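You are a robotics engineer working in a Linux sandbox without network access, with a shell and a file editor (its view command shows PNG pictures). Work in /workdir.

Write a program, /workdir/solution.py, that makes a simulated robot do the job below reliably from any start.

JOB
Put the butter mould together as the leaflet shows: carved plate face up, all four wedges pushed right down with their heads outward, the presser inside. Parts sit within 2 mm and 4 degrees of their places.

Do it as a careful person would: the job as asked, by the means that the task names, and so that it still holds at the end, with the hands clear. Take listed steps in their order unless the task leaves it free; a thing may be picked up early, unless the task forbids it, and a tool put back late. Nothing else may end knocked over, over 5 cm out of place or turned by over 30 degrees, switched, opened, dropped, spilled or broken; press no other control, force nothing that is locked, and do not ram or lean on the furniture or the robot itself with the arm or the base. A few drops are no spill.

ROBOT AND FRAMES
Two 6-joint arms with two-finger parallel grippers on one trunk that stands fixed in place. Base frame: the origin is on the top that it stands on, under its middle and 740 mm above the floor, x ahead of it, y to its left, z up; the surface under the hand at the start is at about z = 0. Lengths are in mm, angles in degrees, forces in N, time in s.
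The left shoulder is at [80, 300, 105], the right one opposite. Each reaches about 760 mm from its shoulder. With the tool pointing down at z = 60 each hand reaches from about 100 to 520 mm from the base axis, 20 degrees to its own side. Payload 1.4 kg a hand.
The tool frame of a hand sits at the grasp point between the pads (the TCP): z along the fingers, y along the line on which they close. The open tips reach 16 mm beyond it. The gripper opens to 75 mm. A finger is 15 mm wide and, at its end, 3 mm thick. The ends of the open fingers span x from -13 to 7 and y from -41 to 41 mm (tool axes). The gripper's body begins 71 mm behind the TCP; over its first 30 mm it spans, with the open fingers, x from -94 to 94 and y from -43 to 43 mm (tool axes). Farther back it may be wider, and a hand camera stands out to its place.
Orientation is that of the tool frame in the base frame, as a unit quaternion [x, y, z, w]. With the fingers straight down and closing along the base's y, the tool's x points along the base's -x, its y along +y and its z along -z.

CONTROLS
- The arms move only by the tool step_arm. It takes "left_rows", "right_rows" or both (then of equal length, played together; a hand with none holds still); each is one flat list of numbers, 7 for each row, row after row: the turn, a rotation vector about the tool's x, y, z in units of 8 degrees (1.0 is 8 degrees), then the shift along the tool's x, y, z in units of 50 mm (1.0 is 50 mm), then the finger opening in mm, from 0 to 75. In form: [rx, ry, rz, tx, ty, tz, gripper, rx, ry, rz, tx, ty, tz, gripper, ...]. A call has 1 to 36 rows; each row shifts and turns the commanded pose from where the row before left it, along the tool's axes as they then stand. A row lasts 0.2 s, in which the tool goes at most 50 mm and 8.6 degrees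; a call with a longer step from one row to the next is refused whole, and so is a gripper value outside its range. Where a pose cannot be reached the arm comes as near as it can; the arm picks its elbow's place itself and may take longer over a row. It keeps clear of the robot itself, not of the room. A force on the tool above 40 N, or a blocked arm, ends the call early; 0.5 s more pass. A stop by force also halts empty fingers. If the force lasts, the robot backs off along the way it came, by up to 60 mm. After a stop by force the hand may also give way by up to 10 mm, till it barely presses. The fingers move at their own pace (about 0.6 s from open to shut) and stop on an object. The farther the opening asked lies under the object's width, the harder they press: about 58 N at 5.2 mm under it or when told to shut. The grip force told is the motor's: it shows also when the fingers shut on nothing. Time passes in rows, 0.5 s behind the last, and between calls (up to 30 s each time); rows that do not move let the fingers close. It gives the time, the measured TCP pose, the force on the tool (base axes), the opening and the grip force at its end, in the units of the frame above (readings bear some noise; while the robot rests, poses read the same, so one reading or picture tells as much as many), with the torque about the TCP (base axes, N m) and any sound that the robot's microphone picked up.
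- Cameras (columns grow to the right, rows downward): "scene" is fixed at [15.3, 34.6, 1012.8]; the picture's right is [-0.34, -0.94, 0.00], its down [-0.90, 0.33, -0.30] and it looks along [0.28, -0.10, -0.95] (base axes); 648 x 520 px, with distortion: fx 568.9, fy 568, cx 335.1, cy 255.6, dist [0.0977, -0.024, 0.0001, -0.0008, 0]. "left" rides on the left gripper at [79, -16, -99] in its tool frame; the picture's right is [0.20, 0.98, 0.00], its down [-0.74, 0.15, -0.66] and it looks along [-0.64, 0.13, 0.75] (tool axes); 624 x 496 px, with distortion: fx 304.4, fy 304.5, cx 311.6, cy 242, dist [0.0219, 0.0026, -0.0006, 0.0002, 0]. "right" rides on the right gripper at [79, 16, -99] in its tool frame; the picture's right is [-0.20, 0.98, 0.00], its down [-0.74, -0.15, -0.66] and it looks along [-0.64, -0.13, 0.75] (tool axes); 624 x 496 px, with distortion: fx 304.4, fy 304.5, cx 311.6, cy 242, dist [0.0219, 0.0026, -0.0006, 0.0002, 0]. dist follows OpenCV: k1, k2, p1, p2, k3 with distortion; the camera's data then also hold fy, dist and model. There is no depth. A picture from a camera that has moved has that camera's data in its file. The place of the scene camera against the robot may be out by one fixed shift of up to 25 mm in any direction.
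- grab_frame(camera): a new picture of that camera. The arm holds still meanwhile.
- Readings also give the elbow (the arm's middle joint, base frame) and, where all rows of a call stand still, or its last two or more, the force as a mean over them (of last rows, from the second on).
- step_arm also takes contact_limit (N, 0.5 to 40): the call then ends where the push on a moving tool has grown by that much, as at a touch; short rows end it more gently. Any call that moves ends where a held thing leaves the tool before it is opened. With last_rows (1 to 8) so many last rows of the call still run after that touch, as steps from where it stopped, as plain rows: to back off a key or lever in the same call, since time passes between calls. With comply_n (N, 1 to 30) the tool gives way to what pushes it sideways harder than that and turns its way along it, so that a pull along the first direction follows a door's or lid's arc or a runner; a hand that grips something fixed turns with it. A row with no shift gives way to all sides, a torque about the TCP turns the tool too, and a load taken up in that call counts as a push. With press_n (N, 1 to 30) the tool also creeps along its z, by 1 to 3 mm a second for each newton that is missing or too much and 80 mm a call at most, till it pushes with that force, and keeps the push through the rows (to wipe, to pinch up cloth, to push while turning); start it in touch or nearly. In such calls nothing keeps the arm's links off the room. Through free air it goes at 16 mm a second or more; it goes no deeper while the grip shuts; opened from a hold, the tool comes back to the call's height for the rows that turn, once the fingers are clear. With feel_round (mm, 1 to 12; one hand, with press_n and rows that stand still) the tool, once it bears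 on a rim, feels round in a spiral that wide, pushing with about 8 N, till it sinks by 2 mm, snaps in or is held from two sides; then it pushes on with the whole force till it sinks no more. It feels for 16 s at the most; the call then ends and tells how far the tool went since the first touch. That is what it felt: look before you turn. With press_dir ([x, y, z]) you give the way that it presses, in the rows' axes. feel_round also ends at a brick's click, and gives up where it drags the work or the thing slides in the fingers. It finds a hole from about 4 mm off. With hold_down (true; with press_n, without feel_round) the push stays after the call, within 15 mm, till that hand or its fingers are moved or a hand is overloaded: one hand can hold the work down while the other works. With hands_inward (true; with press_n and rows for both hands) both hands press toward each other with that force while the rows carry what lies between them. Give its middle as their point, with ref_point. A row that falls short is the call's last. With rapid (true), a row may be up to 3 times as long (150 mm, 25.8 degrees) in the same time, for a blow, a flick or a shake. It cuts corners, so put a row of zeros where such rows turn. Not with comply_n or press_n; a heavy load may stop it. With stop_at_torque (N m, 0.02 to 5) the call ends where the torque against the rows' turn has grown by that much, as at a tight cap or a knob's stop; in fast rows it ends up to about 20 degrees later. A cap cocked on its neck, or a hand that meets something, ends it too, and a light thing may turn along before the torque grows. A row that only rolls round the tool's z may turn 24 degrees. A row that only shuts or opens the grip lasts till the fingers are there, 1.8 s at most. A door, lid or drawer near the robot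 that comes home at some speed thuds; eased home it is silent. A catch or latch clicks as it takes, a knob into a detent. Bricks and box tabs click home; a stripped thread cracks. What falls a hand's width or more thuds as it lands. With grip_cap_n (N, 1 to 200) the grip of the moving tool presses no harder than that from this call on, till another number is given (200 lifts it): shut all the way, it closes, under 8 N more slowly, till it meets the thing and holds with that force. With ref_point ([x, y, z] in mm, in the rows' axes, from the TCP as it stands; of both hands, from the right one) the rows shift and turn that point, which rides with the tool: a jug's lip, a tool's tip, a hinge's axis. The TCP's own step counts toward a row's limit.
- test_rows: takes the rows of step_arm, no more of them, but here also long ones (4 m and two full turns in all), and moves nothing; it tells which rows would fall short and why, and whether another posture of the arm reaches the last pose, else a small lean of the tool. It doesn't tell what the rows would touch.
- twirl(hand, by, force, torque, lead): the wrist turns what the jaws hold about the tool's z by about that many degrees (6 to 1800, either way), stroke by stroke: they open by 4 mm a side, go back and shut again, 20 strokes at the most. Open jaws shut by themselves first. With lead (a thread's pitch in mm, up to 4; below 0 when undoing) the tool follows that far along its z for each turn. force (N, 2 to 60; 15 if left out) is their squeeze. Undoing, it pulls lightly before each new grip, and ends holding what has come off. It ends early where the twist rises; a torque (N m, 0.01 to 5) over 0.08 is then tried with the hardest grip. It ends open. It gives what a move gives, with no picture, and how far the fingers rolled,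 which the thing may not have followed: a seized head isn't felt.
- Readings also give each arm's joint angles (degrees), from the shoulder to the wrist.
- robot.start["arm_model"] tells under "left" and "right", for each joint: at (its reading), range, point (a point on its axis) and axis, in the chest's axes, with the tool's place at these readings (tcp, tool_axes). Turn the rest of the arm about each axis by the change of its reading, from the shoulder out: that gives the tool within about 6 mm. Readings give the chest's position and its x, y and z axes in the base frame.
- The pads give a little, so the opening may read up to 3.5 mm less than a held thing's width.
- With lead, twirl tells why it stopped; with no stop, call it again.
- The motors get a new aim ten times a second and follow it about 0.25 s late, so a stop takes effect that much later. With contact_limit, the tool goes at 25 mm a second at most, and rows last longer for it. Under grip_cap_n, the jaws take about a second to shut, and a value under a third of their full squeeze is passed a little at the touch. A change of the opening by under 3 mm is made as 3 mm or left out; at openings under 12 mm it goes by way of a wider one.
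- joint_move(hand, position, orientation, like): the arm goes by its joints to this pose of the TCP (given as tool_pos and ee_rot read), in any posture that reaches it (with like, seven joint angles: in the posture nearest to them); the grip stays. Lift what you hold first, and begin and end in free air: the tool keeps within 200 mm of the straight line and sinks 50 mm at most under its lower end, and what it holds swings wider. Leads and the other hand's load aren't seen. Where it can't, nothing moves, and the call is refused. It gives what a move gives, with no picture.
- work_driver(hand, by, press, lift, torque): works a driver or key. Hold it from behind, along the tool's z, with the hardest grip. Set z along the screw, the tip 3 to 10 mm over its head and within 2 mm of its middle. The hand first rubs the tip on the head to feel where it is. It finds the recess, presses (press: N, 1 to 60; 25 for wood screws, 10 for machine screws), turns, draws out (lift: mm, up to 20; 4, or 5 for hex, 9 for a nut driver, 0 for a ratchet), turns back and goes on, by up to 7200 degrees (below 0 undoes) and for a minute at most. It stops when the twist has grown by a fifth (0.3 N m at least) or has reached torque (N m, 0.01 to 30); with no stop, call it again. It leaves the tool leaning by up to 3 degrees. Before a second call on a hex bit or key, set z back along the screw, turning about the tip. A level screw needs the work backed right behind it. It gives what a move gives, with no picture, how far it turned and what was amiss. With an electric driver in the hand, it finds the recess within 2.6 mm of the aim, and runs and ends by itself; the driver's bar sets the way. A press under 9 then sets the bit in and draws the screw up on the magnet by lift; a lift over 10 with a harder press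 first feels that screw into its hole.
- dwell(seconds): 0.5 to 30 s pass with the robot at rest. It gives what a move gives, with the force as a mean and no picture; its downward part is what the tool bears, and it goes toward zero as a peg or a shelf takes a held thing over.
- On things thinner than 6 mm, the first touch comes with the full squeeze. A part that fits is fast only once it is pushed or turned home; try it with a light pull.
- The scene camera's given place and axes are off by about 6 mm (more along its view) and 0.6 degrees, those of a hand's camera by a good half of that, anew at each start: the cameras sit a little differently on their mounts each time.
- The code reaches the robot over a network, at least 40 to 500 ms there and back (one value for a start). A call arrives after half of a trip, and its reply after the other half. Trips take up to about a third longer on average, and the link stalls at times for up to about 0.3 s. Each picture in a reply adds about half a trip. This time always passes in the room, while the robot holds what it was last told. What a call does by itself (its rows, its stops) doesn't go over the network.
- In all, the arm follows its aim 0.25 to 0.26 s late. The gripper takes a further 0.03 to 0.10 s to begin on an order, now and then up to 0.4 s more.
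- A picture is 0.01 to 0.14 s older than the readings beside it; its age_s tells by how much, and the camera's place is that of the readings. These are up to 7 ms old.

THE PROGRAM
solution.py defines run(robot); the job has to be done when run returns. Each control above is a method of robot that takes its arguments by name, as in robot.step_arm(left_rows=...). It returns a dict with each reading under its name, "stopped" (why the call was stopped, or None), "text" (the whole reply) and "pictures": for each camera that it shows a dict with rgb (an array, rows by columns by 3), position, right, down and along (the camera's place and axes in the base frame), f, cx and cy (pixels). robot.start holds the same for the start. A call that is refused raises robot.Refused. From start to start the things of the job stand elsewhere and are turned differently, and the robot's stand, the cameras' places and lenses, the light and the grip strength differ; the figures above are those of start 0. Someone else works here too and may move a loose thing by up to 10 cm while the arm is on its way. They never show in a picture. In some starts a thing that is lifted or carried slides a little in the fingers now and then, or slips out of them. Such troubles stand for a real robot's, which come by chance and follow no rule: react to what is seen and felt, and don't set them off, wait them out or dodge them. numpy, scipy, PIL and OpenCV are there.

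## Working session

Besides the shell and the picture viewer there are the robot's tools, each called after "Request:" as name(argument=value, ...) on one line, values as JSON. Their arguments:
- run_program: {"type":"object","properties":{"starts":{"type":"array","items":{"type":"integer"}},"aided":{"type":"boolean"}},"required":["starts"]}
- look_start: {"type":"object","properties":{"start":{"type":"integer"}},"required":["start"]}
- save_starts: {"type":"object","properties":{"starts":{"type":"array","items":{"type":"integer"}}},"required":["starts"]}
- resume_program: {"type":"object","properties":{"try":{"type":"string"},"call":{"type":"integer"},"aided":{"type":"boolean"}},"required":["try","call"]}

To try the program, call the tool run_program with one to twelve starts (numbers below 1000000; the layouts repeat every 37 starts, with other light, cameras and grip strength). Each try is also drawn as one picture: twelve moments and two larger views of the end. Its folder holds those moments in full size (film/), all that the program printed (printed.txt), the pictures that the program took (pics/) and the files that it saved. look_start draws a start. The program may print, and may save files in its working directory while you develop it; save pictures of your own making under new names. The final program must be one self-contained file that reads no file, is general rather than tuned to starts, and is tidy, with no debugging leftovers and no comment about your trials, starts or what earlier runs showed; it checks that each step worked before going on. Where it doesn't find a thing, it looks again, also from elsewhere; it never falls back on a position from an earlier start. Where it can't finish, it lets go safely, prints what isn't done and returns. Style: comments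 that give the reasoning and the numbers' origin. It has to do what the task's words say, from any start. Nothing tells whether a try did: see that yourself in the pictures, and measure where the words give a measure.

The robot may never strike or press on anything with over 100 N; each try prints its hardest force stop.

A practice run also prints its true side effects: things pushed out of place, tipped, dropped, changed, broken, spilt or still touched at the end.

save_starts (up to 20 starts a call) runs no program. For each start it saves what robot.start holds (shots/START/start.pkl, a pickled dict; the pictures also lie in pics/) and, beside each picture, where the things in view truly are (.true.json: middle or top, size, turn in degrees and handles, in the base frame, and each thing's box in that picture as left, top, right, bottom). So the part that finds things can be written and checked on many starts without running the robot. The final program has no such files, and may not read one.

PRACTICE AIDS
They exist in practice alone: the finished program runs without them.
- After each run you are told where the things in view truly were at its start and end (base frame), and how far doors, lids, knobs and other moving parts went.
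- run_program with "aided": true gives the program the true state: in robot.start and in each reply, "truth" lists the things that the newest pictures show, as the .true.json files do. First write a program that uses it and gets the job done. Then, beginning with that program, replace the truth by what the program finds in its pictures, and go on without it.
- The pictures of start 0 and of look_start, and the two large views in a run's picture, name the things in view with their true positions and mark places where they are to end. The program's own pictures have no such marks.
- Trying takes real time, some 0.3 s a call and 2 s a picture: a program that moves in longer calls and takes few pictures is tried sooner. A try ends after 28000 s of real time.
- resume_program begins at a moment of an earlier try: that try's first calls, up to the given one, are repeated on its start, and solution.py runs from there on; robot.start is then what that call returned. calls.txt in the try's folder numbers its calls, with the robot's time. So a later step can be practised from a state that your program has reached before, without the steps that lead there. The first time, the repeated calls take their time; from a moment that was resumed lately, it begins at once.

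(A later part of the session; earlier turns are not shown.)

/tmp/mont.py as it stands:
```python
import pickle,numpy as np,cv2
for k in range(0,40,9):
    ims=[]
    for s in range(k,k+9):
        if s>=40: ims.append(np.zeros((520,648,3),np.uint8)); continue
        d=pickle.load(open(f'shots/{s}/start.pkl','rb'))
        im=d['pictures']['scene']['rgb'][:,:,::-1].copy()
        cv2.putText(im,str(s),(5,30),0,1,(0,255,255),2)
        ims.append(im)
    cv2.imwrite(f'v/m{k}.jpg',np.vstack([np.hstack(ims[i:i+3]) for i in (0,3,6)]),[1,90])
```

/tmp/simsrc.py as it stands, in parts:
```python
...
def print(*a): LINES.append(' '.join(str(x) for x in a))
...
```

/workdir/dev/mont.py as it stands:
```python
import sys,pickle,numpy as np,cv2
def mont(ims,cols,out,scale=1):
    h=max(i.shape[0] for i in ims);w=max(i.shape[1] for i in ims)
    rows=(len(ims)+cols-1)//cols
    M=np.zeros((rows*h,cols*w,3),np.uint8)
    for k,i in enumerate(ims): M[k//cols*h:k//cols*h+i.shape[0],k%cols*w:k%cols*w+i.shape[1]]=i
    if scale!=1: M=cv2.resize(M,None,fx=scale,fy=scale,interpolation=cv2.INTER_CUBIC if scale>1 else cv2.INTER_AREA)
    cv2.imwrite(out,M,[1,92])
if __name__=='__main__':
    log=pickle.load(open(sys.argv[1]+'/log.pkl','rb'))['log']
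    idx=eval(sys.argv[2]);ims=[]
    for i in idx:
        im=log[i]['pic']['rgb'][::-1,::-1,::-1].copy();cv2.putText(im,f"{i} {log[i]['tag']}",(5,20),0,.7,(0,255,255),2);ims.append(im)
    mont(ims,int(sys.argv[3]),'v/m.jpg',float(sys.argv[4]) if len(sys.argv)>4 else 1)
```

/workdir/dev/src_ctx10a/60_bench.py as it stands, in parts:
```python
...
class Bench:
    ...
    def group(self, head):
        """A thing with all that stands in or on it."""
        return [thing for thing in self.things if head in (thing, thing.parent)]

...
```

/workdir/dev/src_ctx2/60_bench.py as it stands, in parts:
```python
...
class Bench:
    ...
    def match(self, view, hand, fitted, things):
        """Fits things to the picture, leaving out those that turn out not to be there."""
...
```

View /workdir/runs/033_start2016/film.png

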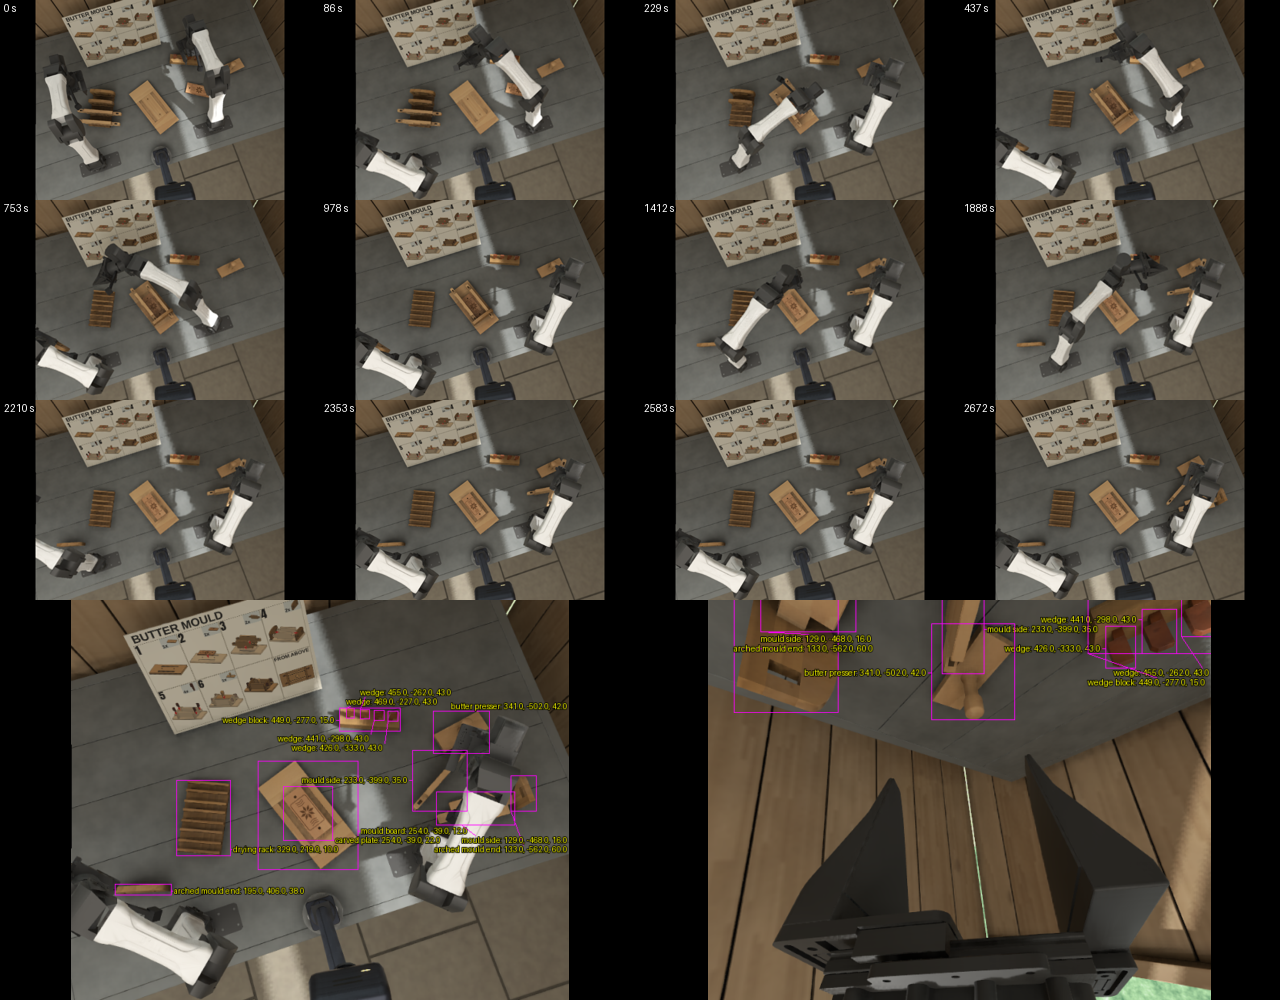

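```bash
cd /workdir && cat dev/lk.py; python3 dev/lk.py 033:2016 "[38,48,57,58,59,64]" 3 0.62
```

```text
import sys,cv2,glob
sys.path.insert(0,'/workdir/dev')
from mont import mont
d=glob.glob('/workdir/runs/%03d_start%s'%(int(sys.argv[1].split(':')[0]),(sys.argv[1]+':*').split(':')[1]))[0];ims=[]
for i in eval(sys.argv[2]):
    im=cv2.imread(d+'/look%03d.jpg'%i);cv2.putText(im,str(i),(8,40),0,1.4,(0,255,255),3);ims.append(im)
cols=int(sys.argv[3]) if len(sys.argv)>3 else 2
mont(ims,cols,'/workdir/v/m.jpg',float(sys.argv[4]) if len(sys.argv)>4 else min(1,1900/1248/cols))
```

View /workdir/v/m.jpg

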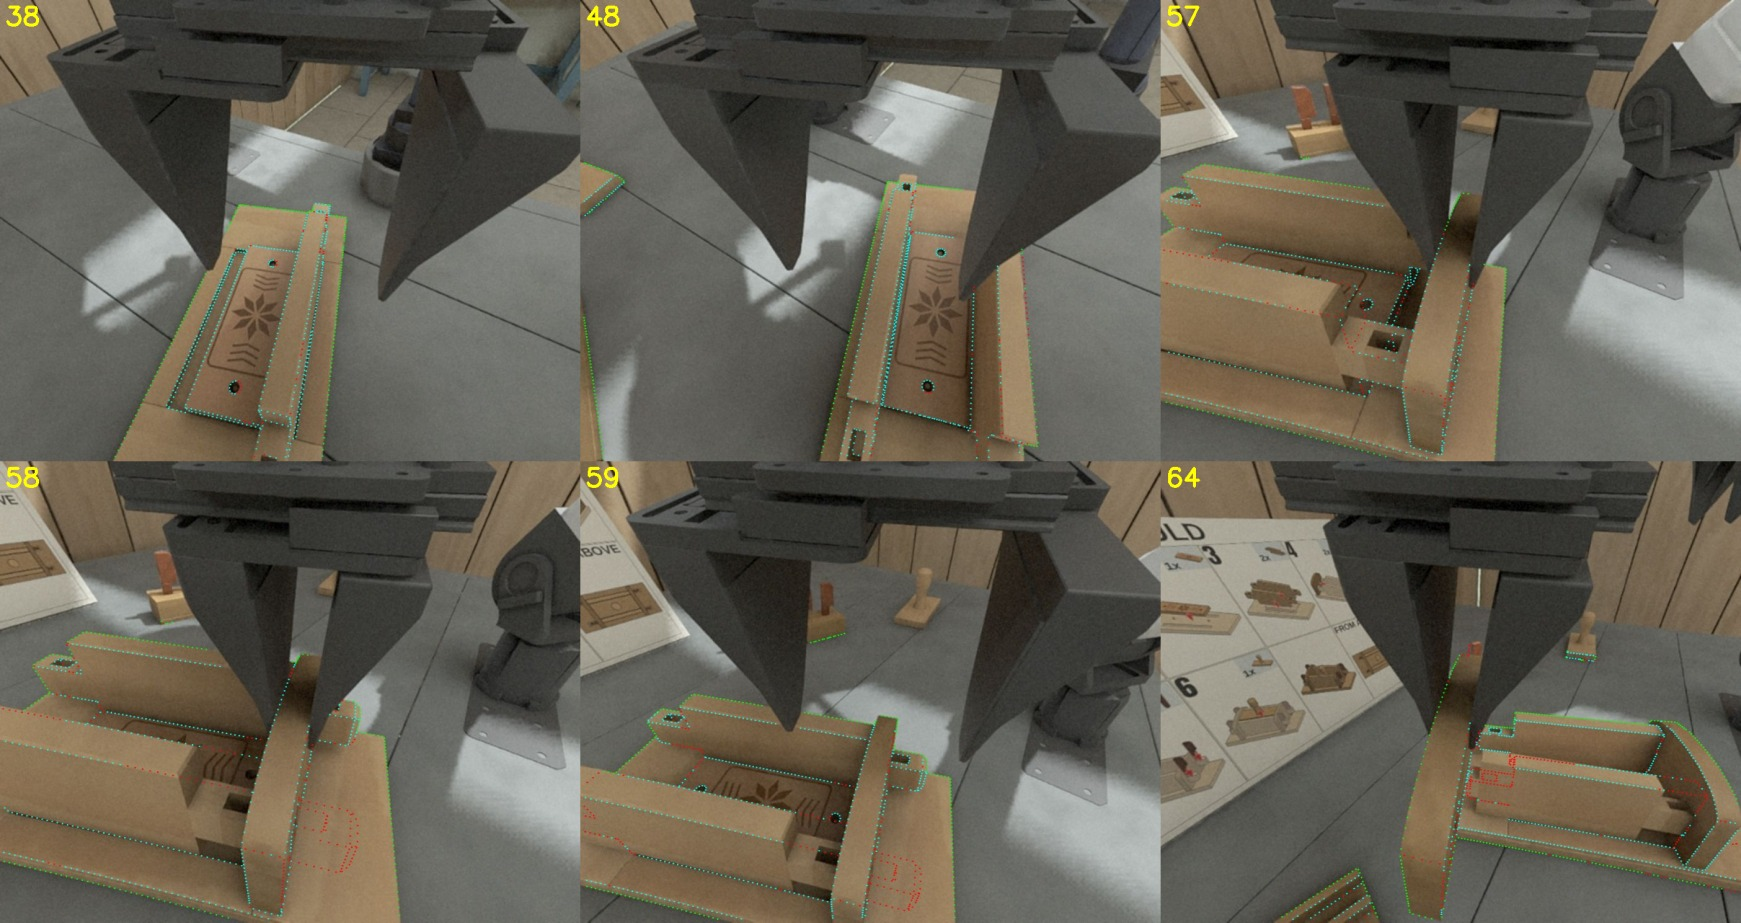

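```bash
cd /workdir && cat dev/fin.py; python3 - <<'E'
import pickle,numpy as np
L=pickle.load(open('runs/033_start2016/log.pkl','rb'))
print([t for t in L[57]['truth'] if 'side' in t['name']][0])
for n in (38,43,48,53,55,56,57,58,59,64,65,66,68):
    e=L[n];T=e['truth']
    b=[t for t in T if t['name']=='mould board']
    if not b: continue
    b=b[0];a=np.radians(b['yaw']);R=np.array([[np.cos(a),np.sin(a)],[-np.sin(a),np.cos(a)]])
    print(n,b['centre'],b['yaw'],[(t['name'][-4:],(R@(np.array(t['centre'][:2])-b['centre'][:2])).round(1).tolist(),t['foot_top_z'],t['yaw'],t.get('size')) for t in T if ('side' in t['name'] or 'end' in t['name']) and np.hypot(*(np.array(t['centre'][:2])-b['centre'][:2]))<140])
E
```

```text
import sys,pickle,glob,numpy as np
np.set_printoptions(suppress=True,precision=1,linewidth=200)
for d in sorted(glob.glob('/workdir/runs/'+sys.argv[1])):
    L=pickle.load(open(d+'/log.pkl','rb')); T=L[-1]['truth']
    if not T: continue
    B=[t for t in T if 'board' in t['name']][0]; a=np.radians(B['yaw']); R=np.array([[np.cos(a),-np.sin(a),0],[np.sin(a),np.cos(a),0],[0,0,1]])
    print(d[-12:],' '.join('%s%s'%(t['name'].split()[-1][:3],((np.array(t['centre'])-[*B['centre'][:2],0])@R).round(1).tolist()) for t in T if t['name'].split()[-1] in('plate','side','end','wedge','presser')))
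{'name': 'mould side', 'centre': [250.0, -2.0, 49.0], 'size': [220.0, 15.0, 70.0], 'yaw': 20.0, 'tilt': 2, 'foot_top_z': [10.0, 88.0]}
38 [254.0, -39.0, 12.0] 20.0 [('side', [1.3, 35.7], [10.0, 88.0], 20.0, [220.0, 15.0, 70.0])]
43 [254.0, -39.0, 12.0] 20.0 [('side', [1.3, 35.7], [10.0, 88.0], 20.0, [220.0, 15.0, 70.0]), ('side', [-3.6, -39.1], [112.0, 187.0], -161.0, [220.0, 15.0, 70.0])]
48 [254.0, -39.0, 12.0] 20.0 [('side', [1.3, 35.7], [10.0, 88.0], 20.0, [220.0, 15.0, 70.0]), ('side', [-0.7, -37.0], [11.0, 81.0], -160.0, [220.0, 15.0, 70.0])]
53 [254.0, -39.0, 12.0] 20.0 [('side', [1.3, 35.7], [10.0, 88.0], 20.0, [220.0, 15.0, 70.0]), (' end', [-126.2, 1.2], [113.0, 196.0], -160.0, [14.0, 120.0, 76.0]), ('side', [-0.7, -37.0], [11.0, 81.0], -160.0, [220.0, 15.0, 70.0])]
55 [254.0, -39.0, 12.0] 20.0 [('side', [1.3, 35.7], [10.0, 88.0], 20.0, [220.0, 15.0, 70.0]), (' end', [-123.7, -0.7], [18.0, 95.0], -160.0, [14.0, 120.0, 76.0]), ('side', [-0.7, -37.0], [11.0, 81.0], -160.0, [220.0, 15.0, 70.0])]
56 [254.0, -39.0, 12.0] 20.0 [('side', [1.3, 35.7], [10.0, 88.0], 20.0, [220.0, 15.0, 70.0]), (' end', [-122.8, -1.1], [16.0, 92.0], -160.0, [14.0, 120.0, 76.0]), ('side', [-0.7, -37.0], [11.0, 81.0], -160.0, [220.0, 15.0, 70.0])]
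57 [254.0, -39.0, 12.0] 20.0 [('side', [8.9, 36.1], [10.0, 88.0], 20.0, [220.0, 15.0, 70.0]), (' end', [-105.7, -0.9], [16.0, 92.0], -160.0, [14.0, 120.0, 76.0]), ('side', [0.2, -37.3], [11.0, 81.0], -160.0, [220.0, 15.0, 70.0])]
58 [254.0, -39.0, 12.0] 20.0 [('side', [30.4, 36.8], [11.0, 89.0], 20.0, [220.0, 15.0, 70.0]), (' end', [-76.9, -0.7], [16.0, 93.0], -160.0, [14.0, 120.0, 76.0]), ('side', [0.2, -37.3], [11.0, 81.0], -160.0, [220.0, 15.0, 70.0])]
59 [254.0, -39.0, 12.0] 20.0 [('side', [30.4, 36.8], [10.0, 89.0], 20.0, [220.0, 15.0, 70.0]), (' end', [-76.9, -0.7], [16.0, 92.0], -160.0, [14.0, 120.0, 76.0]), ('side', [0.2, -37.3], [11.0, 81.0], -160.0, [220.0, 15.0, 70.0])]
64 [254.0, -39.0, 12.0] 20.0 [('side', [30.4, 36.8], [10.0, 89.0], 20.0, [220.0, 15.0, 70.0]), (' end', [-76.9, -0.7], [16.0, 92.0], -160.0, [14.0, 120.0, 76.0]), ('side', [0.2, -37.3], [11.0, 81.0], -160.0, [220.0, 15.0, 70.0])]
65 [254.0, -39.0, 12.0] 20.0 [('side', [30.4, 36.8], [10.0, 89.0], 20.0, [220.0, 15.0, 70.0]), (' end', [-76.9, -0.7], [16.0, 92.0], -160.0, [14.0, 120.0, 76.0]), ('side', [0.2, -37.3], [11.0, 81.0], -160.0, [220.0, 15.0, 70.0]), (' end', [128.9, -5.4], [124.0, 219.0], -160.0, [14.0, 120.0, 76.0])]
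66 [254.0, -39.0, 12.0] 20.0 [('side', [36.1, 34.8], [11.0, 108.0], 20.0, [220.0, 15.0, 70.0]), (' end', [-70.3, -3.1], [32.0, 121.0], -161.0, [14.0, 120.0, 76.0]), ('side', [4.9, -39.0], [6.0, 104.0], -160.0, [220.0, 15.0, 70.0]), (' end', [133.0, -5.8], [54.0, 138.0], -160.0, [14.0, 120.0, 76.0])]
68 [254.0, -39.0, 12.0] 20.0 [('side', [30.4, 36.8], [10.0, 89.0], 21.0, [220.0, 15.0, 70.0]), (' end', [-76.9, -0.7], [16.0, 92.0], -161.0, [14.0, 120.0, 76.0]), ('side', [-0.7, -37.0], [11.0, 81.0], -160.0, [220.0, 15.0, 70.0])]
```

```bash
cd /workdir && python3 dev/lk.py 033:2016 "[48,53,55,56]" 2 0.9; grep -vE "^  look|^   places|^   carved|^  IDENT|^    " runs/033_start2016/debug.txt | cut -c1-200 | sed -n 22,75p
```

```text
  grasped gap 13.3 err [-0.85  0.    1.67  0.   -0.07  0.  ]
  lifted c130 t272 err [-0.39 -1.75  4.29 -0.1   0.04  0.16]
  sized up c130 t272 576
  brought c136 t288 [-0.42  0.03  0.23 -0.09 -0.13 -0.15] inhand [-0.11 -2.17  3.01 -0.21 -0.16  0.48]
  down c143 t299 [ 0.41  0.09  0.31 -0.08  0.29 -0.07] [-1.6 -0.7 -1. ]
PLAN c148 t304 end left lean 10  width 14 from [401.45 186.01   8.09] to board [77.  0. 16.] cost 1.8
  grasped gap 13.3 err [1.81 0.   0.6  0.   0.13 0.  ]
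  lifted c158 t321 err [ 1.68 -1.77  2.45 -0.07 -0.4   0.27]
  sized up c160 t328 289
FORGET c164 t338 board [254.67 -40.71   0.  ]
SETBACK c164 t338 the board is not where it was
FORGET c200 t450 rack [330.73 219.28   0.  ]
SETBACK c247 t631 the board is nowhere to be seen
FORGET c292 t789 rack [331.82 220.81   0.  ]
PLAN c292 t789 end left lean 17  width 14 from [201.   417.41 171.44] to board [77.  0. 16.] cost 0.5
  sized up c295 t803 252
FORGET c299 t812 board [253.21 -40.     0.  ]
SETBACK c299 t812 the board is not where it was
FORGET c358 t1014 side [243.31  -3.62  12.47]
LAID c358 t1014 side board [270.   6.  49.] tilt 2
  HUNT c358 t1014 [255.41 -38.65] 4 (9s) sid 742/0.47 sid 668/0.85 end 571/0.76 sid 733/0.49 sid 920/0.78 sid 922/0.42 sid 926/0.79 sid 1051/0.28 sid 1040/0.26 sid 1056/0.41 sid 1110/0.29 sid 1132/0.2
  brought c363 t1037 [-4.75 -2.87 14.63 -0.48  1.22  0.12] inhand [-0.44  0.17 -1.22 -0.17  0.23  0.16]
  down c365 t1042 [ 1.41  2.38  0.06  0.43 -0.26 -0.  ] [ 0.3 -1.   4.2]
PLAN c370 t1047 side right lean 10  width 15 from [271.53   7.02  14.22] to board [ 0.  36.5 11. ] cost 1.2
  grasped gap 14.5 err [1.   0.   1.66 0.   0.07 0.  ]
FORGET c381 t1065 board [254.15 -39.07   0.  ]
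  lifted c381 t1065 err [ 0.38 -0.11  1.45 -0.13  0.2  -0.05]
SETBACK c381 t1065 the board is not where it was
SETBACK c458 t1327 the board is nowhere to be seen
SETBACK c535 t1616 left hand out of reach, approached as far as the arm can
SETBACK c629 t1964 the board is nowhere to be seen
SETBACK c708 t2225 the board is nowhere to be seen
SETBACK c789 t2494 the board is nowhere to be seen
FORGET c800 t2524 presser [ 330.88 -498.97    0.  ]
SETBACK c805 t2552 left hand out of reach, approached as far as the arm can
SETBACK c813 t2576 left hand out of reach, approached as far as the arm can
SETBACK c821 t2598 left hand out of reach, approached as far as the arm can
SETBACK c829 t2620 left hand out of reach, approached as far as the arm can
SETBACK c840 t2643 left hand out of reach, approached as far as the arm can
  brought c848 t2659 [-4.86 10.51 15.81 11.87  6.07 -0.52] inhand [-0.12 -1.36 -0.92 -0.94 12.96  0.76]
  down c850 t2664 [ 0.26  0.75  1.72 -0.1   0.01  0.29] [-1.4 -0.3  5.2]
Not done, because left hand out of reach, approached as far as the arm can. Not in place: side, end, wedge, presser
END c856 t2672 real 3017
```

View /workdir/v/m.jpg

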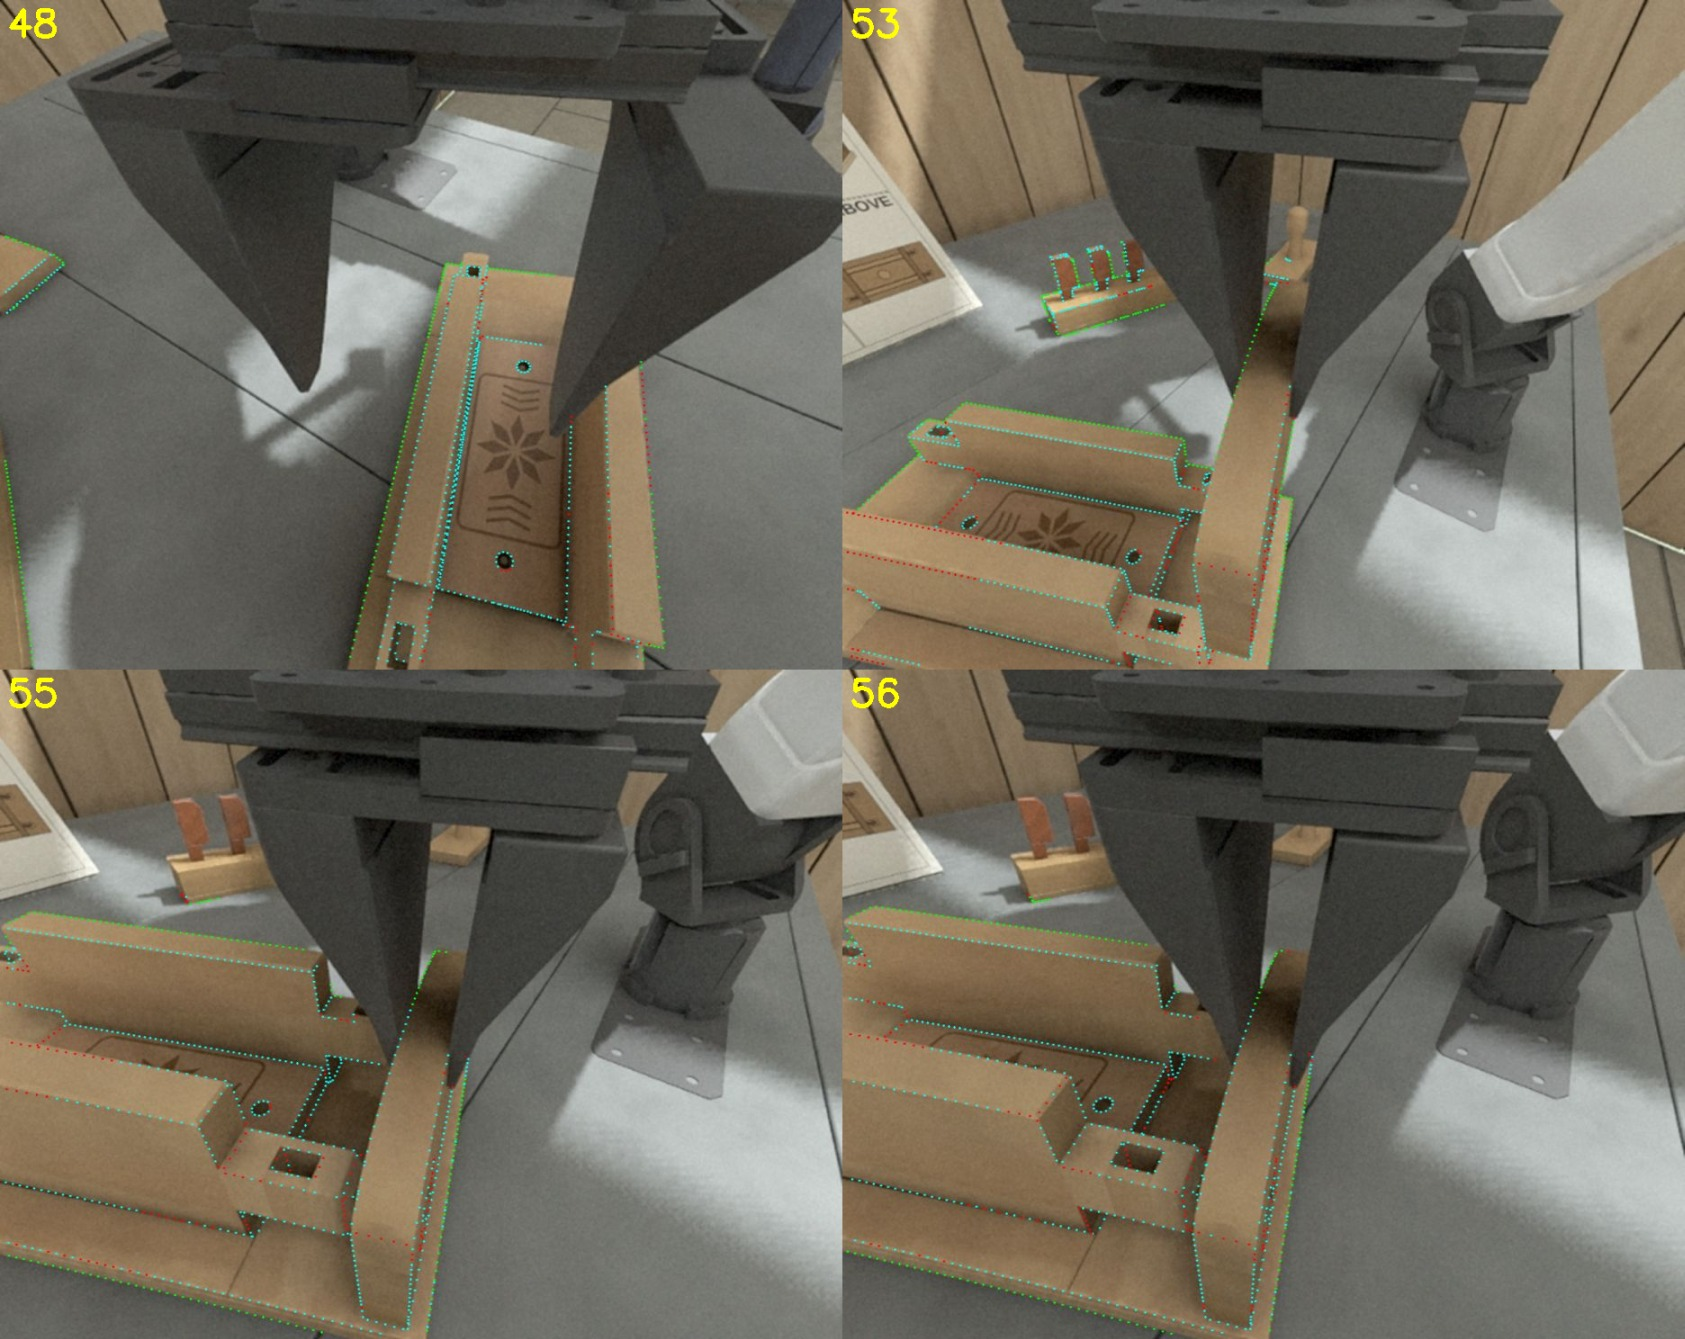

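```bash
cd /workdir && python3 - <<'E'
import glob,re,numpy as np,pickle
np.set_printoptions(suppress=True,precision=2,linewidth=200)
runs=[d for d in sorted(glob.glob('runs/0[23]*')) if int(d[5:8]) in (22,23,24,29,31,32,33)]
print(len(runs))
# 'done' lines by kind
D={}
low=[]
for d in runs:
    kind=None
    try: lines=open(d+'/debug.txt').read().split('\n')
    except: continue
    for l in lines:
        m=re.match(r'PLAN c\d+ t\d+ (\w+) .* to (\w+)',l)
        if m: kind=m.group(1) if m.group(2)=='board' else None
        m=re.match(r'    done \[(.*)\]',l)
        if m and kind: D.setdefault(kind,[]).append([float(x) for x in m.group(1).split()])
        m=re.match(r'  look (\d+) .*?s\) (.*)',l)
        if m:
            for f in m.group(2).split(' | '):
                if 'boa' in f and not f.startswith('REJ'):
                    it=re.findall(r'(\w+) (\d+)/([\d.]+)',f)
                    k=[i for i,x in enumerate(it) if x[0]=='boa'][0]
                    if kind in('end',):
                        for x in it[k+1:k+4]:
                            if x[0]=='sid' and int(x[1])>=80 and float(x[2])<0.56: low.append((d[5:],m.group(1),x[1],x[2]))
for k,v in D.items():
    v=np.array(v);print(k,len(v),'mean',v.mean(0),'sd',v.std(0),'max',np.abs(v).max(0))
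    hx,hy={'plate':(69,28),'side':(110,7.5),'end':(7,60),'presser':(69,28),'wedge':(10,4)}[k]
    r=v[:,2]+np.abs(np.radians(v[:,4]))*hx+np.abs(np.radians(v[:,3]))*hy
    print('   rise pct 50,90,99,max',np.percentile(r,[50,90,99,100]))
print(low)
# true tilt of seated sides
for d in runs:
    try: L=pickle.load(open(d+'/log.pkl','rb'))
    except: continue
    bad=[]
    for e in L:
        T=e['truth'] or []
        b=[t for t in T if t['name']=='mould board']
        if not b: continue
        for t in T:
            if t['name']=='mould side' and np.hypot(*(np.array(t['centre'][:2])-b[0]['centre'][:2]))<45 and 47.5<t['centre'][2]<52 and t.get('tilt',0)>=2: bad.append(e['n'])
    if bad: print(d,bad[:8],len(bad))
E
grep -nE "STOPPED|SETBACK c(535|805|813)" runs/033_start2016/debug.txt | cut -c1-200 | head; sed -n '530,536p;800,806p' runs/033_start2016/calls.txt | cut -c1-260
```

```text
52
plate 52 mean [ 0.04  0.   -0.23 -0.03 -0.01  0.1 ] sd [0.39 0.3  0.25 0.12 0.16 0.12] max [0.84 0.65 0.96 0.33 0.48 0.41]
   rise pct 50,90,99,max [-0.08  0.3   0.98  1.53]
side 110 mean [ 0.03  0.13 -0.09  0.07 -0.08  0.11] sd [1.15 0.45 1.25 0.43 0.81 0.2 ] max [7.19 1.83 7.25 1.37 6.39 1.09]
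   rise pct 50,90,99,max [ 0.31  0.92  8.26 19.55]
end 102 mean [ 0.01  0.01  0.47 -0.03  0.02 -0.05] sd [0.58 0.56 0.53 0.37 0.3  0.28] max [4.16 1.26 2.41 1.34 0.87 1.42]
   rise pct 50,90,99,max [0.7  1.53 2.17 2.78]
wedge 193 mean [ 0.01 -0.01 -0.43  0.01  0.01 -0.02] sd [0.26 0.31 0.65 0.24 0.58 0.36] max [1.05 1.13 2.24 0.78 1.64 1.21]
   rise pct 50,90,99,max [-0.4   0.42  1.77  2.41]
presser 110 mean [-0.03  0.13  0.13  0.06 -0.04  0.03] sd [0.56 0.55 0.31 0.38 0.33 0.21] max [1.73 1.34 1.15 0.9  0.72 0.74]
   rise pct 50,90,99,max [0.62 1.04 1.39 1.78]
[('032_start6', '101', '84', '0.44'), ('033_start2016', '53', '188', '0.55'), ('033_start2016', '58', '138', '0.33'), ('033_start2016', '59', '177', '0.45'), ('033_start2016', '64', '207', '0.31'), ('033_start2016', '132', '188', '0.41'), ('033_start2016', '160', '146', '0.36'), ('033_start2016', '161', '180', '0.25'), ('033_start2016', '162', '195', '0.44'), ('033_start2016', '163', '218', '0.28')]
runs/022_start36 [28] 1
runs/022_start4 [29] 1
runs/023_start14 [66, 66] 2
runs/033_start2016 [38, 39, 40, 41, 42, 43, 44, 45] 22
runs/033_start2022 [38, 44] 2
514:SETBACK c535 t1616 left hand out of reach, approached as far as the arm can
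785:SETBACK c805 t2552 left hand out of reach, approached as far as the arm can
794:SETBACK c813 t2576 left hand out of reach, approached as far as the arm can
530 1595.8 s grab_frame
531 1602.2 s step_arm
532 1602.3 s grab_frame
533 1610.1 s step_arm
534 1610.3 s grab_frame
535 1615.8 s step_arm
536 1616.7 s step_arm
800 2523.6 s grab_frame
801 2534.7 s step_arm
802 2534.8 s grab_frame
803 2544.1 s step_arm
804 2544.2 s grab_frame
805 2552.1 s step_arm
806 2552.9 s step_arm
```

```bash
cd /workdir && python3 - <<'E'
import pickle,numpy as np,sys
np.set_printoptions(suppress=True,precision=1,linewidth=200)
M=pickle.load(open('runs/033_start2016/moves.pkl','rb'))
for m in M:
    if 528<=m['call']<=540 or 800<=m['call']<=816: print(m['call'],m['side'],m['who'],'q0',m['q0'],'want',m['want'],'q',m['q'],m['load'])
E
echo; grep -vE "^  look|^   places|^   carved|^  IDENT" runs/033_start2022/debug.txt | cut -c1-200 | sed -n 10,62p
```

```text
529 left cross view_point q0 [ -86.5   20.7   61.9   46.    17.9 -104.6] want [-31.3  18.2  51.7  80.2  -5.5  85.8] q [-31.3  17.9  52.2  79.9  -5.7  85.9] None
531 left cross view_point q0 [-31.3  17.8  52.3  79.9  -5.8  85.9] want [-42.1 -26.8  97.9  76.6 -45.1  36.9] q [-42.5 -27.   98.2  75.8 -44.5  37.7] None
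533 left cross view_point q0 [-42.1 -26.9  98.2  76.3 -44.8  37. ] want [-22.8   4.3  74.3  74.5 -24.6 -95.9] q [-22.5   4.5  74.   75.1 -24.9 -96.4] None
536 left recover g q0 [ -88.    22.2   66.4   53.4   39.  -100.9] want [ -88.    22.2   66.4   53.4   39.  -100.9] q [ -87.7   22.2   66.6   52.8   39.2 -101.6] None
538 right recover g q0 [-40.  -29.6  94.3  86.7  -0.2   0.1] want [-40.  -29.6  94.3  86.7  -0.2   0.1] q [-40.  -29.6  94.4  87.2  -0.2   0.2] side
539 left cross park q0 [ -87.7   22.2   66.6   52.8   39.2 -101.6] want [ 40. -30.  95.  85.   0.   0.] q [ 40.2 -30.3  95.2  84.6   0.   -0.6] None
801 left cross view_point q0 [-113.6  -32.   114.2   78.7   39.5   89.2] want [ 66.  -23.7  88.4  82.5 -20.9  91.6] q [ 65.3 -25.2  89.2  83.5 -21.5  92.6] None
803 left cross view_point q0 [ 65.4 -25.3  89.3  83.7 -21.6  92.5] want [-55.1  28.6  67.2  20.4 -25.3 113.7] q [-55.2  29.8  64.7  21.7 -24.6 113.2] None
806 left recover g q0 [-119.6  -18.2   91.2   63.8   62.    86.9] want [-119.6  -18.2   91.2   63.8   62.    86.9] q [-119.3  -18.6   93.1   61.8   61.9   86.6] None
808 right recover g q0 [-40.9 -29.3  93.5  88.2   0.3   0.9] want [-40.9 -29.3  93.5  88.2   0.3   0.9] q [-40.9 -29.   93.3  88.2   0.2   1. ] side
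809 left cross park q0 [-119.3  -18.6   93.1   61.8   61.9   86.6] want [ 40. -30.  95.  85.   0.   0.] q [ 39.4 -31.1  97.6  83.7   0.2   1. ] None
811 left cross view_point q0 [ 39.4 -31.1  97.6  83.7   0.2   1. ] want [-58.3 -30.2  97.1  81.6   0.8 -88.9] q [-58.1 -30.7  99.3  79.9   0.2 -88.4] None
814 left recover g q0 [-119.2   -7.7   76.8   63.9   52.9   82.2] want [-119.2   -7.7   76.8   63.9   52.9   82.2] q [-118.8   -7.8   77.2   63.2   52.7   82. ] None
816 right recover g q0 [-40.9 -29.   93.2  88.3   0.3   0.9] want [-40.9 -29.   93.2  88.3   0.3   0.9] q [-40.9 -28.7  93.1  88.3   0.3   0.9] side

  down c42 t102 [-0.44 -0.47  0.1   0.07  0.31  0.15] [ 0.8 -0.3  1.4]
    done [ 0.02 -0.26 -0.24  0.04 -0.11  0.05]
PLAN c47 t108 side left lean 0  width 15 from [395.45 277.5    7.97] to board [  0.  -36.5  11. ] cost 1.3
  grasped gap 14.5 err [-0.34  0.    1.01  0.    0.15  0.  ]
  lifted c58 t130 err [ 1.09 -0.22  1.17  0.13  0.04 -0.12]
  sized up c58 t130 371
    steer [ 0.28 -0.24  7.2   0.15 -0.07 -0.19]
  brought c64 t144 [ 0.28  0.76 -1.8   0.15 -0.07 -0.19] inhand [ 1.16 -0.24  1.2   0.14 -0.07  0.08]
    lower_in [ 0.28 -0.24  7.2   0.15 -0.07 -0.19]
    lower_in [-0.42 -0.12  4.79  0.13  0.24 -0.24]
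    lower_in [ 0.15 -0.69  0.47 -0.05  0.06 -0.13]
  down c67 t148 [ 0.14 -0.65  0.05  0.06  0.02 -0.13] [0.3 0.5 0.3]
    done [ 0.3   0.48 -0.07  0.38 -0.32  0.29]
PLAN c72 t153 side left lean 5  width 15 from [345.07 254.6    7.96] to board [ 0.  36.5 11. ] cost 2.9
  grasped gap 14.5 err [ 0.9   0.    0.96  0.    0.05 -0.  ]
  lifted c82 t170 err [ 0.72 -0.11  0.92  0.48  0.05  0.32]
  sized up c82 t170 551
    steer [ 0.21  1.53  5.94 -0.06 -0.15 -0.  ]
    steer [ 0.86  1.36  9.28  0.05 -0.09 -0.16]
  brought c90 t187 [ 0.86  0.36  0.28  0.05 -0.09 -0.16] inhand [ 0.71 -0.19  0.82  0.51 -0.1   0.4 ]
    lower_in [ 0.86  1.36  9.28  0.05 -0.09 -0.16]
    lower_in [ 0.67  1.55  4.36  0.38 -0.04 -0.09]
    lower_in [-0.    1.91  4.12  0.53  0.03  0.01]
rub side 4 z 4.1
  circled [-0.92  4.76  4.68  0.6  -0.12  0.01] [ 1.  -1.7  2.5]
    lower_in [-1.45  5.55  4.84  0.79 -0.25  0.05]
    lower_in [-1.55  4.4   4.49  0.77 -0.1   0.23]
rub side 7 z 4.5
  circled [-0.96  7.35  5.34  1.49 -0.09  0.31] [ 2.9 -2.6  1. ]
    lower_in [-0.2   8.38  5.06  1.72 -0.23  0.34]
SETBACK c97 t203 the side has gone down beside its seat
PLAN c101 t209 side left lean 5  width 15 from [341.54 -68.5  120.84] to board [ 0.  36.5 11. ] cost 2.0
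  sized up c101 t209 563
    steer [ 0.56  2.59  8.24  0.19  0.   -0.08]
    steer [-0.08  1.11  9.28 -0.07 -0.04  0.08]
  brought c109 t221 [-0.08  0.11  0.28 -0.07 -0.04  0.08] inhand [ 0.04 -0.09 -0.13 -0.05 -0.06  0.03]
    lower_in [-0.08  1.11  9.28 -0.07 -0.04  0.08]
    lower_in [-0.89  1.01  5.14  0.26  0.    0.24]
    lower_in [-0.71  1.32  4.89  0.69 -0.14  0.11]
rub side 4 z 4.9
  circled [-1.72  2.32  5.16  0.5   0.03 -0.14] [ 1.2 -0.6  1.8]
    lower_in [-1.64  3.17  5.3   0.69 -0.12 -0.08]
    lower_in [-1.81  1.65  4.78  0.48 -0.11  0.17]
rub side 7 z 4.8
  circled [-1.22  5.46  5.09  1.14  0.05  0.17] [ 0.6 -0.4  0.7]
    lower_in [-0.5   7.01  5.48  1.49 -0.08  0.2 ]
SETBACK c116 t238 the side has gone down beside its seat
  HUNT c129 t270 [311.74 -26.41] 4 (0s) sid 912/0.78
PLAN c129 t270 side left lean 5  width 15 from [212.35 431.76 213.48] to board [ 0.  36.5 11. ] cost 2.1
  sized up c129 t270 558
    steer [ 0.27  1.07  8.76  0.19 -0.08  0.11]
  brought c136 t290 [ 0.27  0.07 -0.24  0.19 -0.08  0.11] inhand [ 0.03 -0.   -0.07 -0.08 -0.03 -0.03]
    lower_in [ 0.27  1.07  8.76  0.19 -0.08  0.11]
```

```bash
cd /workdir && grep -vE "^   places|^   carved|^  IDENT" runs/033_start2022/debug.txt | cut -c1-170 | sed -n '/brought c136/,/PLAN c1[6-9].*end/p' | grep -v "look" | head -50; python3 - <<'E'
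import pickle,numpy as np
L=pickle.load(open('runs/033_start2022/log.pkl','rb'))
for n in range(28,56):
    e=L[n];T=e['truth']
    b=[t for t in T if t['name']=='mould board']
    if not b: continue
    b=b[0];a=np.radians(b['yaw']);R=np.array([[np.cos(a),np.sin(a)],[-np.sin(a),np.cos(a)]])
    print(n,e['call'],b['centre'][:2],b['yaw'],[(t['name'][-4:],(R@(np.array(t['centre'][:2])-b['centre'][:2])).round(1).tolist(),t['centre'][2],t['yaw'],t.get('tilt')) for t in T if ('side' in t['name'] or 'plate' in t['name']) and np.hypot(*(np.array(t['centre'][:2])-b['centre'][:2]))<140 and t['centre'][2]<70])
E
```

```text
  brought c136 t290 [ 0.27  0.07 -0.24  0.19 -0.08  0.11] inhand [ 0.03 -0.   -0.07 -0.08 -0.03 -0.03]
    lower_in [ 0.27  1.07  8.76  0.19 -0.08  0.11]
    lower_in [ 0.55  1.45  4.73  0.4  -0.16 -0.04]
    lower_in [ 0.75  1.78  4.81  0.51 -0.19 -0.16]
rub side 4 z 4.8
  circled [-1.94  3.51  5.11  0.51  0.16 -0.05] [ 0.6 -1.9  3.1]
    lower_in [-1.68  4.35  5.59  0.61  0.07 -0.02]
    lower_in [-2.02  2.97  5.68  0.87  0.12 -0.09]
rub side 7 z 5.7
  circled [-2.52 -0.89  1.08 -0.36  0.03 -0.03] [ 1.  -2.2  0.2]
    lower_in [ 0.39  0.26  0.54 -0.14 -0.13 -0.31]
  down c144 t308 [-0.25 -1.07 -0.01 -0.01  0.05 -0.39] [ 1.4 -1.3  2.1]
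    done [ 0.16 -0.63  0.42 -0.56 -0.19 -0.2 ]
PLAN c149 t313 end left lean 10  width 14 from [438.31 300.17   8.24] to board [77.  0. 16.] cost 1.5
  grasped gap 13.4 err [-1.14  0.   -0.45  0.   -0.2   0.  ]
FORGET c159 t330 board [311.86 -25.67   0.  ]
  lifted c159 t330 err [-0.49 -0.27 -0.34  0.52  0.12  0.28]
SETBACK c159 t330 the board is not where it was
PLAN c166 t345 end left lean 10  width 14 from [197.92 419.44 197.4 ] to board [-77.   0.  16.] cost 0.7
28 72 [310.0, -30.0] 34.0 [('late', [0.0, 0.0], 22.0, -145.0, 0), ('side', [-0.6, 36.6], 46.0, -145.0, 0)]
29 74 [310.0, -30.0] 34.0 [('late', [0.0, 0.0], 22.0, -145.0, 0), ('side', [-0.6, 36.6], 46.0, -145.0, 0)]
30 76 [310.0, -30.0] 34.0 [('late', [0.0, 0.0], 22.0, -145.0, 0), ('side', [-0.6, 36.6], 46.0, -145.0, 0)]
31 78 [310.0, -30.0] 34.0 [('late', [0.0, 0.0], 22.0, -145.0, 0), ('side', [-0.6, 36.6], 46.0, -145.0, 0)]
32 82 [310.0, -30.0] 34.0 [('late', [0.0, 0.0], 22.0, -145.0, 0), ('side', [-0.6, 36.6], 46.0, -145.0, 0)]
33 84 [310.0, -30.0] 34.0 [('late', [0.0, 0.0], 22.0, -145.0, 0), ('side', [-0.6, 36.6], 46.0, -145.0, 0)]
34 86 [310.0, -30.0] 34.0 [('late', [0.0, 0.0], 22.0, -145.0, 0), ('side', [-0.6, 36.6], 46.0, -145.0, 0)]
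35 88 [310.0, -30.0] 34.0 [('late', [0.0, 0.0], 22.0, -145.0, 0), ('side', [-0.5, -38.3], 52.0, -145.0, 0), ('side', [-0.6, 36.6], 46.0, -145.0, 0)]
36 90 [310.0, -30.0] 34.0 [('late', [0.0, 0.0], 22.0, -145.0, 0), ('side', [-0.5, -38.3], 55.0, -145.0, 0), ('side', [-0.6, 36.6], 46.0, -145.0, 0)]
37 94 [310.0, -30.0] 34.0 [('late', [0.0, 0.0], 22.0, -145.0, 0), ('side', [1.7, -42.2], 51.0, -145.0, 1), ('side', [-0.6, 36.6], 46.0, -145.0, 0)]
38 97 [310.0, -30.0] 34.0 [('late', [0.0, 0.0], 22.0, -145.0, 0), ('side', [0.6, -43.8], 51.0, -145.0, 2), ('side', [-0.6, 36.6], 46.0, -145.0, 0)]
39 103 [310.0, -30.0] 34.0 [('late', [0.0, 0.0], 22.0, -145.0, 0), ('side', [-0.6, 36.6], 46.0, -145.0, 0)]
40 105 [310.0, -30.0] 34.0 [('late', [0.0, 0.0], 22.0, -145.0, 0), ('side', [-0.6, 36.6], 46.0, -145.0, 0)]
41 107 [310.0, -30.0] 34.0 [('late', [0.0, 0.0], 22.0, -145.0, 0), ('side', [-1.0, -39.1], 54.0, -145.0, 1), ('side', [-0.6, 36.6], 46.0, -145.0, 0)]
42 109 [310.0, -30.0] 34.0 [('late', [0.0, 0.0], 22.0, -145.0, 0), ('side', [0.1, -37.4], 55.0, -145.0, 0), ('side', [-0.6, 36.6], 46.0, -145.0, 0)]
43 113 [310.0, -30.0] 34.0 [('late', [0.0, 0.0], 22.0, -145.0, 0), ('side', [1.2, -39.4], 51.0, -145.0, 1), ('side', [-0.6, 36.6], 46.0, -145.0, 0)]
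44 116 [310.0, -30.0] 34.0 [('late', [0.0, 0.0], 22.0, -145.0, 0), ('side', [0.3, -42.4], 51.0, -145.0, 2), ('side', [-0.6, 36.6], 46.0, -145.0, 0)]
45 123 [310.0, -30.0] 34.0 [('late', [0.0, 0.0], 22.0, -145.0, 0), ('side', [-0.6, 36.6], 46.0, -145.0, 0)]
46 125 [310.0, -30.0] 34.0 [('late', [0.0, 0.0], 22.0, -145.0, 0), ('side', [-0.6, 36.6], 46.0, -145.0, 0)]
47 127 [310.0, -30.0] 34.0 [('late', [0.0, 0.0], 22.0, -145.0, 0), ('side', [-0.6, 36.6], 46.0, -145.0, 0)]
48 129 [310.0, -30.0] 34.0 [('late', [0.0, 0.0], 22.0, -145.0, 0), ('side', [-0.6, 36.6], 46.0, -145.0, 0)]
49 132 [310.0, -30.0] 34.0 [('late', [0.0, 0.0], 22.0, -145.0, 0), ('side', [-0.6, 36.6], 46.0, -145.0, 0)]
50 134 [310.0, -30.0] 34.0 [('late', [0.0, 0.0], 22.0, -145.0, 0), ('side', [-0.6, 36.6], 46.0, -145.0, 0)]
51 136 [310.0, -30.0] 34.0 [('late', [0.0, 0.0], 22.0, -145.0, 0), ('side', [0.1, -37.4], 55.0, -145.0, 0), ('side', [-0.6, 36.6], 46.0, -145.0, 0)]
52 140 [310.0, -30.0] 34.0 [('late', [0.0, 0.0], 22.0, -145.0, 0), ('side', [1.4, -40.8], 52.0, -145.0, 1), ('side', [-0.6, 36.6], 46.0, -145.0, 0)]
53 143 [310.0, -30.0] 34.0 [('late', [0.0, 0.0], 22.0, -145.0, 0), ('side', [-0.8, -36.9], 46.0, -146.0, 0), ('side', [-0.6, 36.6], 46.0, -145.0, 0)]
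54 149 [310.0, -30.0] 34.0 [('late', [0.0, 0.0], 22.0, -145.0, 0), ('side', [-0.8, -36.9], 46.0, -146.0, 0), ('side', [-0.6, 36.6], 46.0, -145.0, 0)]
55 151 [310.0, -30.0] 34.0 [('late', [0.0, 0.0], 22.0, -145.0, 0), ('side', [-0.8, -36.9], 46.0, -146.0, 0), ('side', [-0.6, 36.6], 46.0, -145.0, 0)]
```

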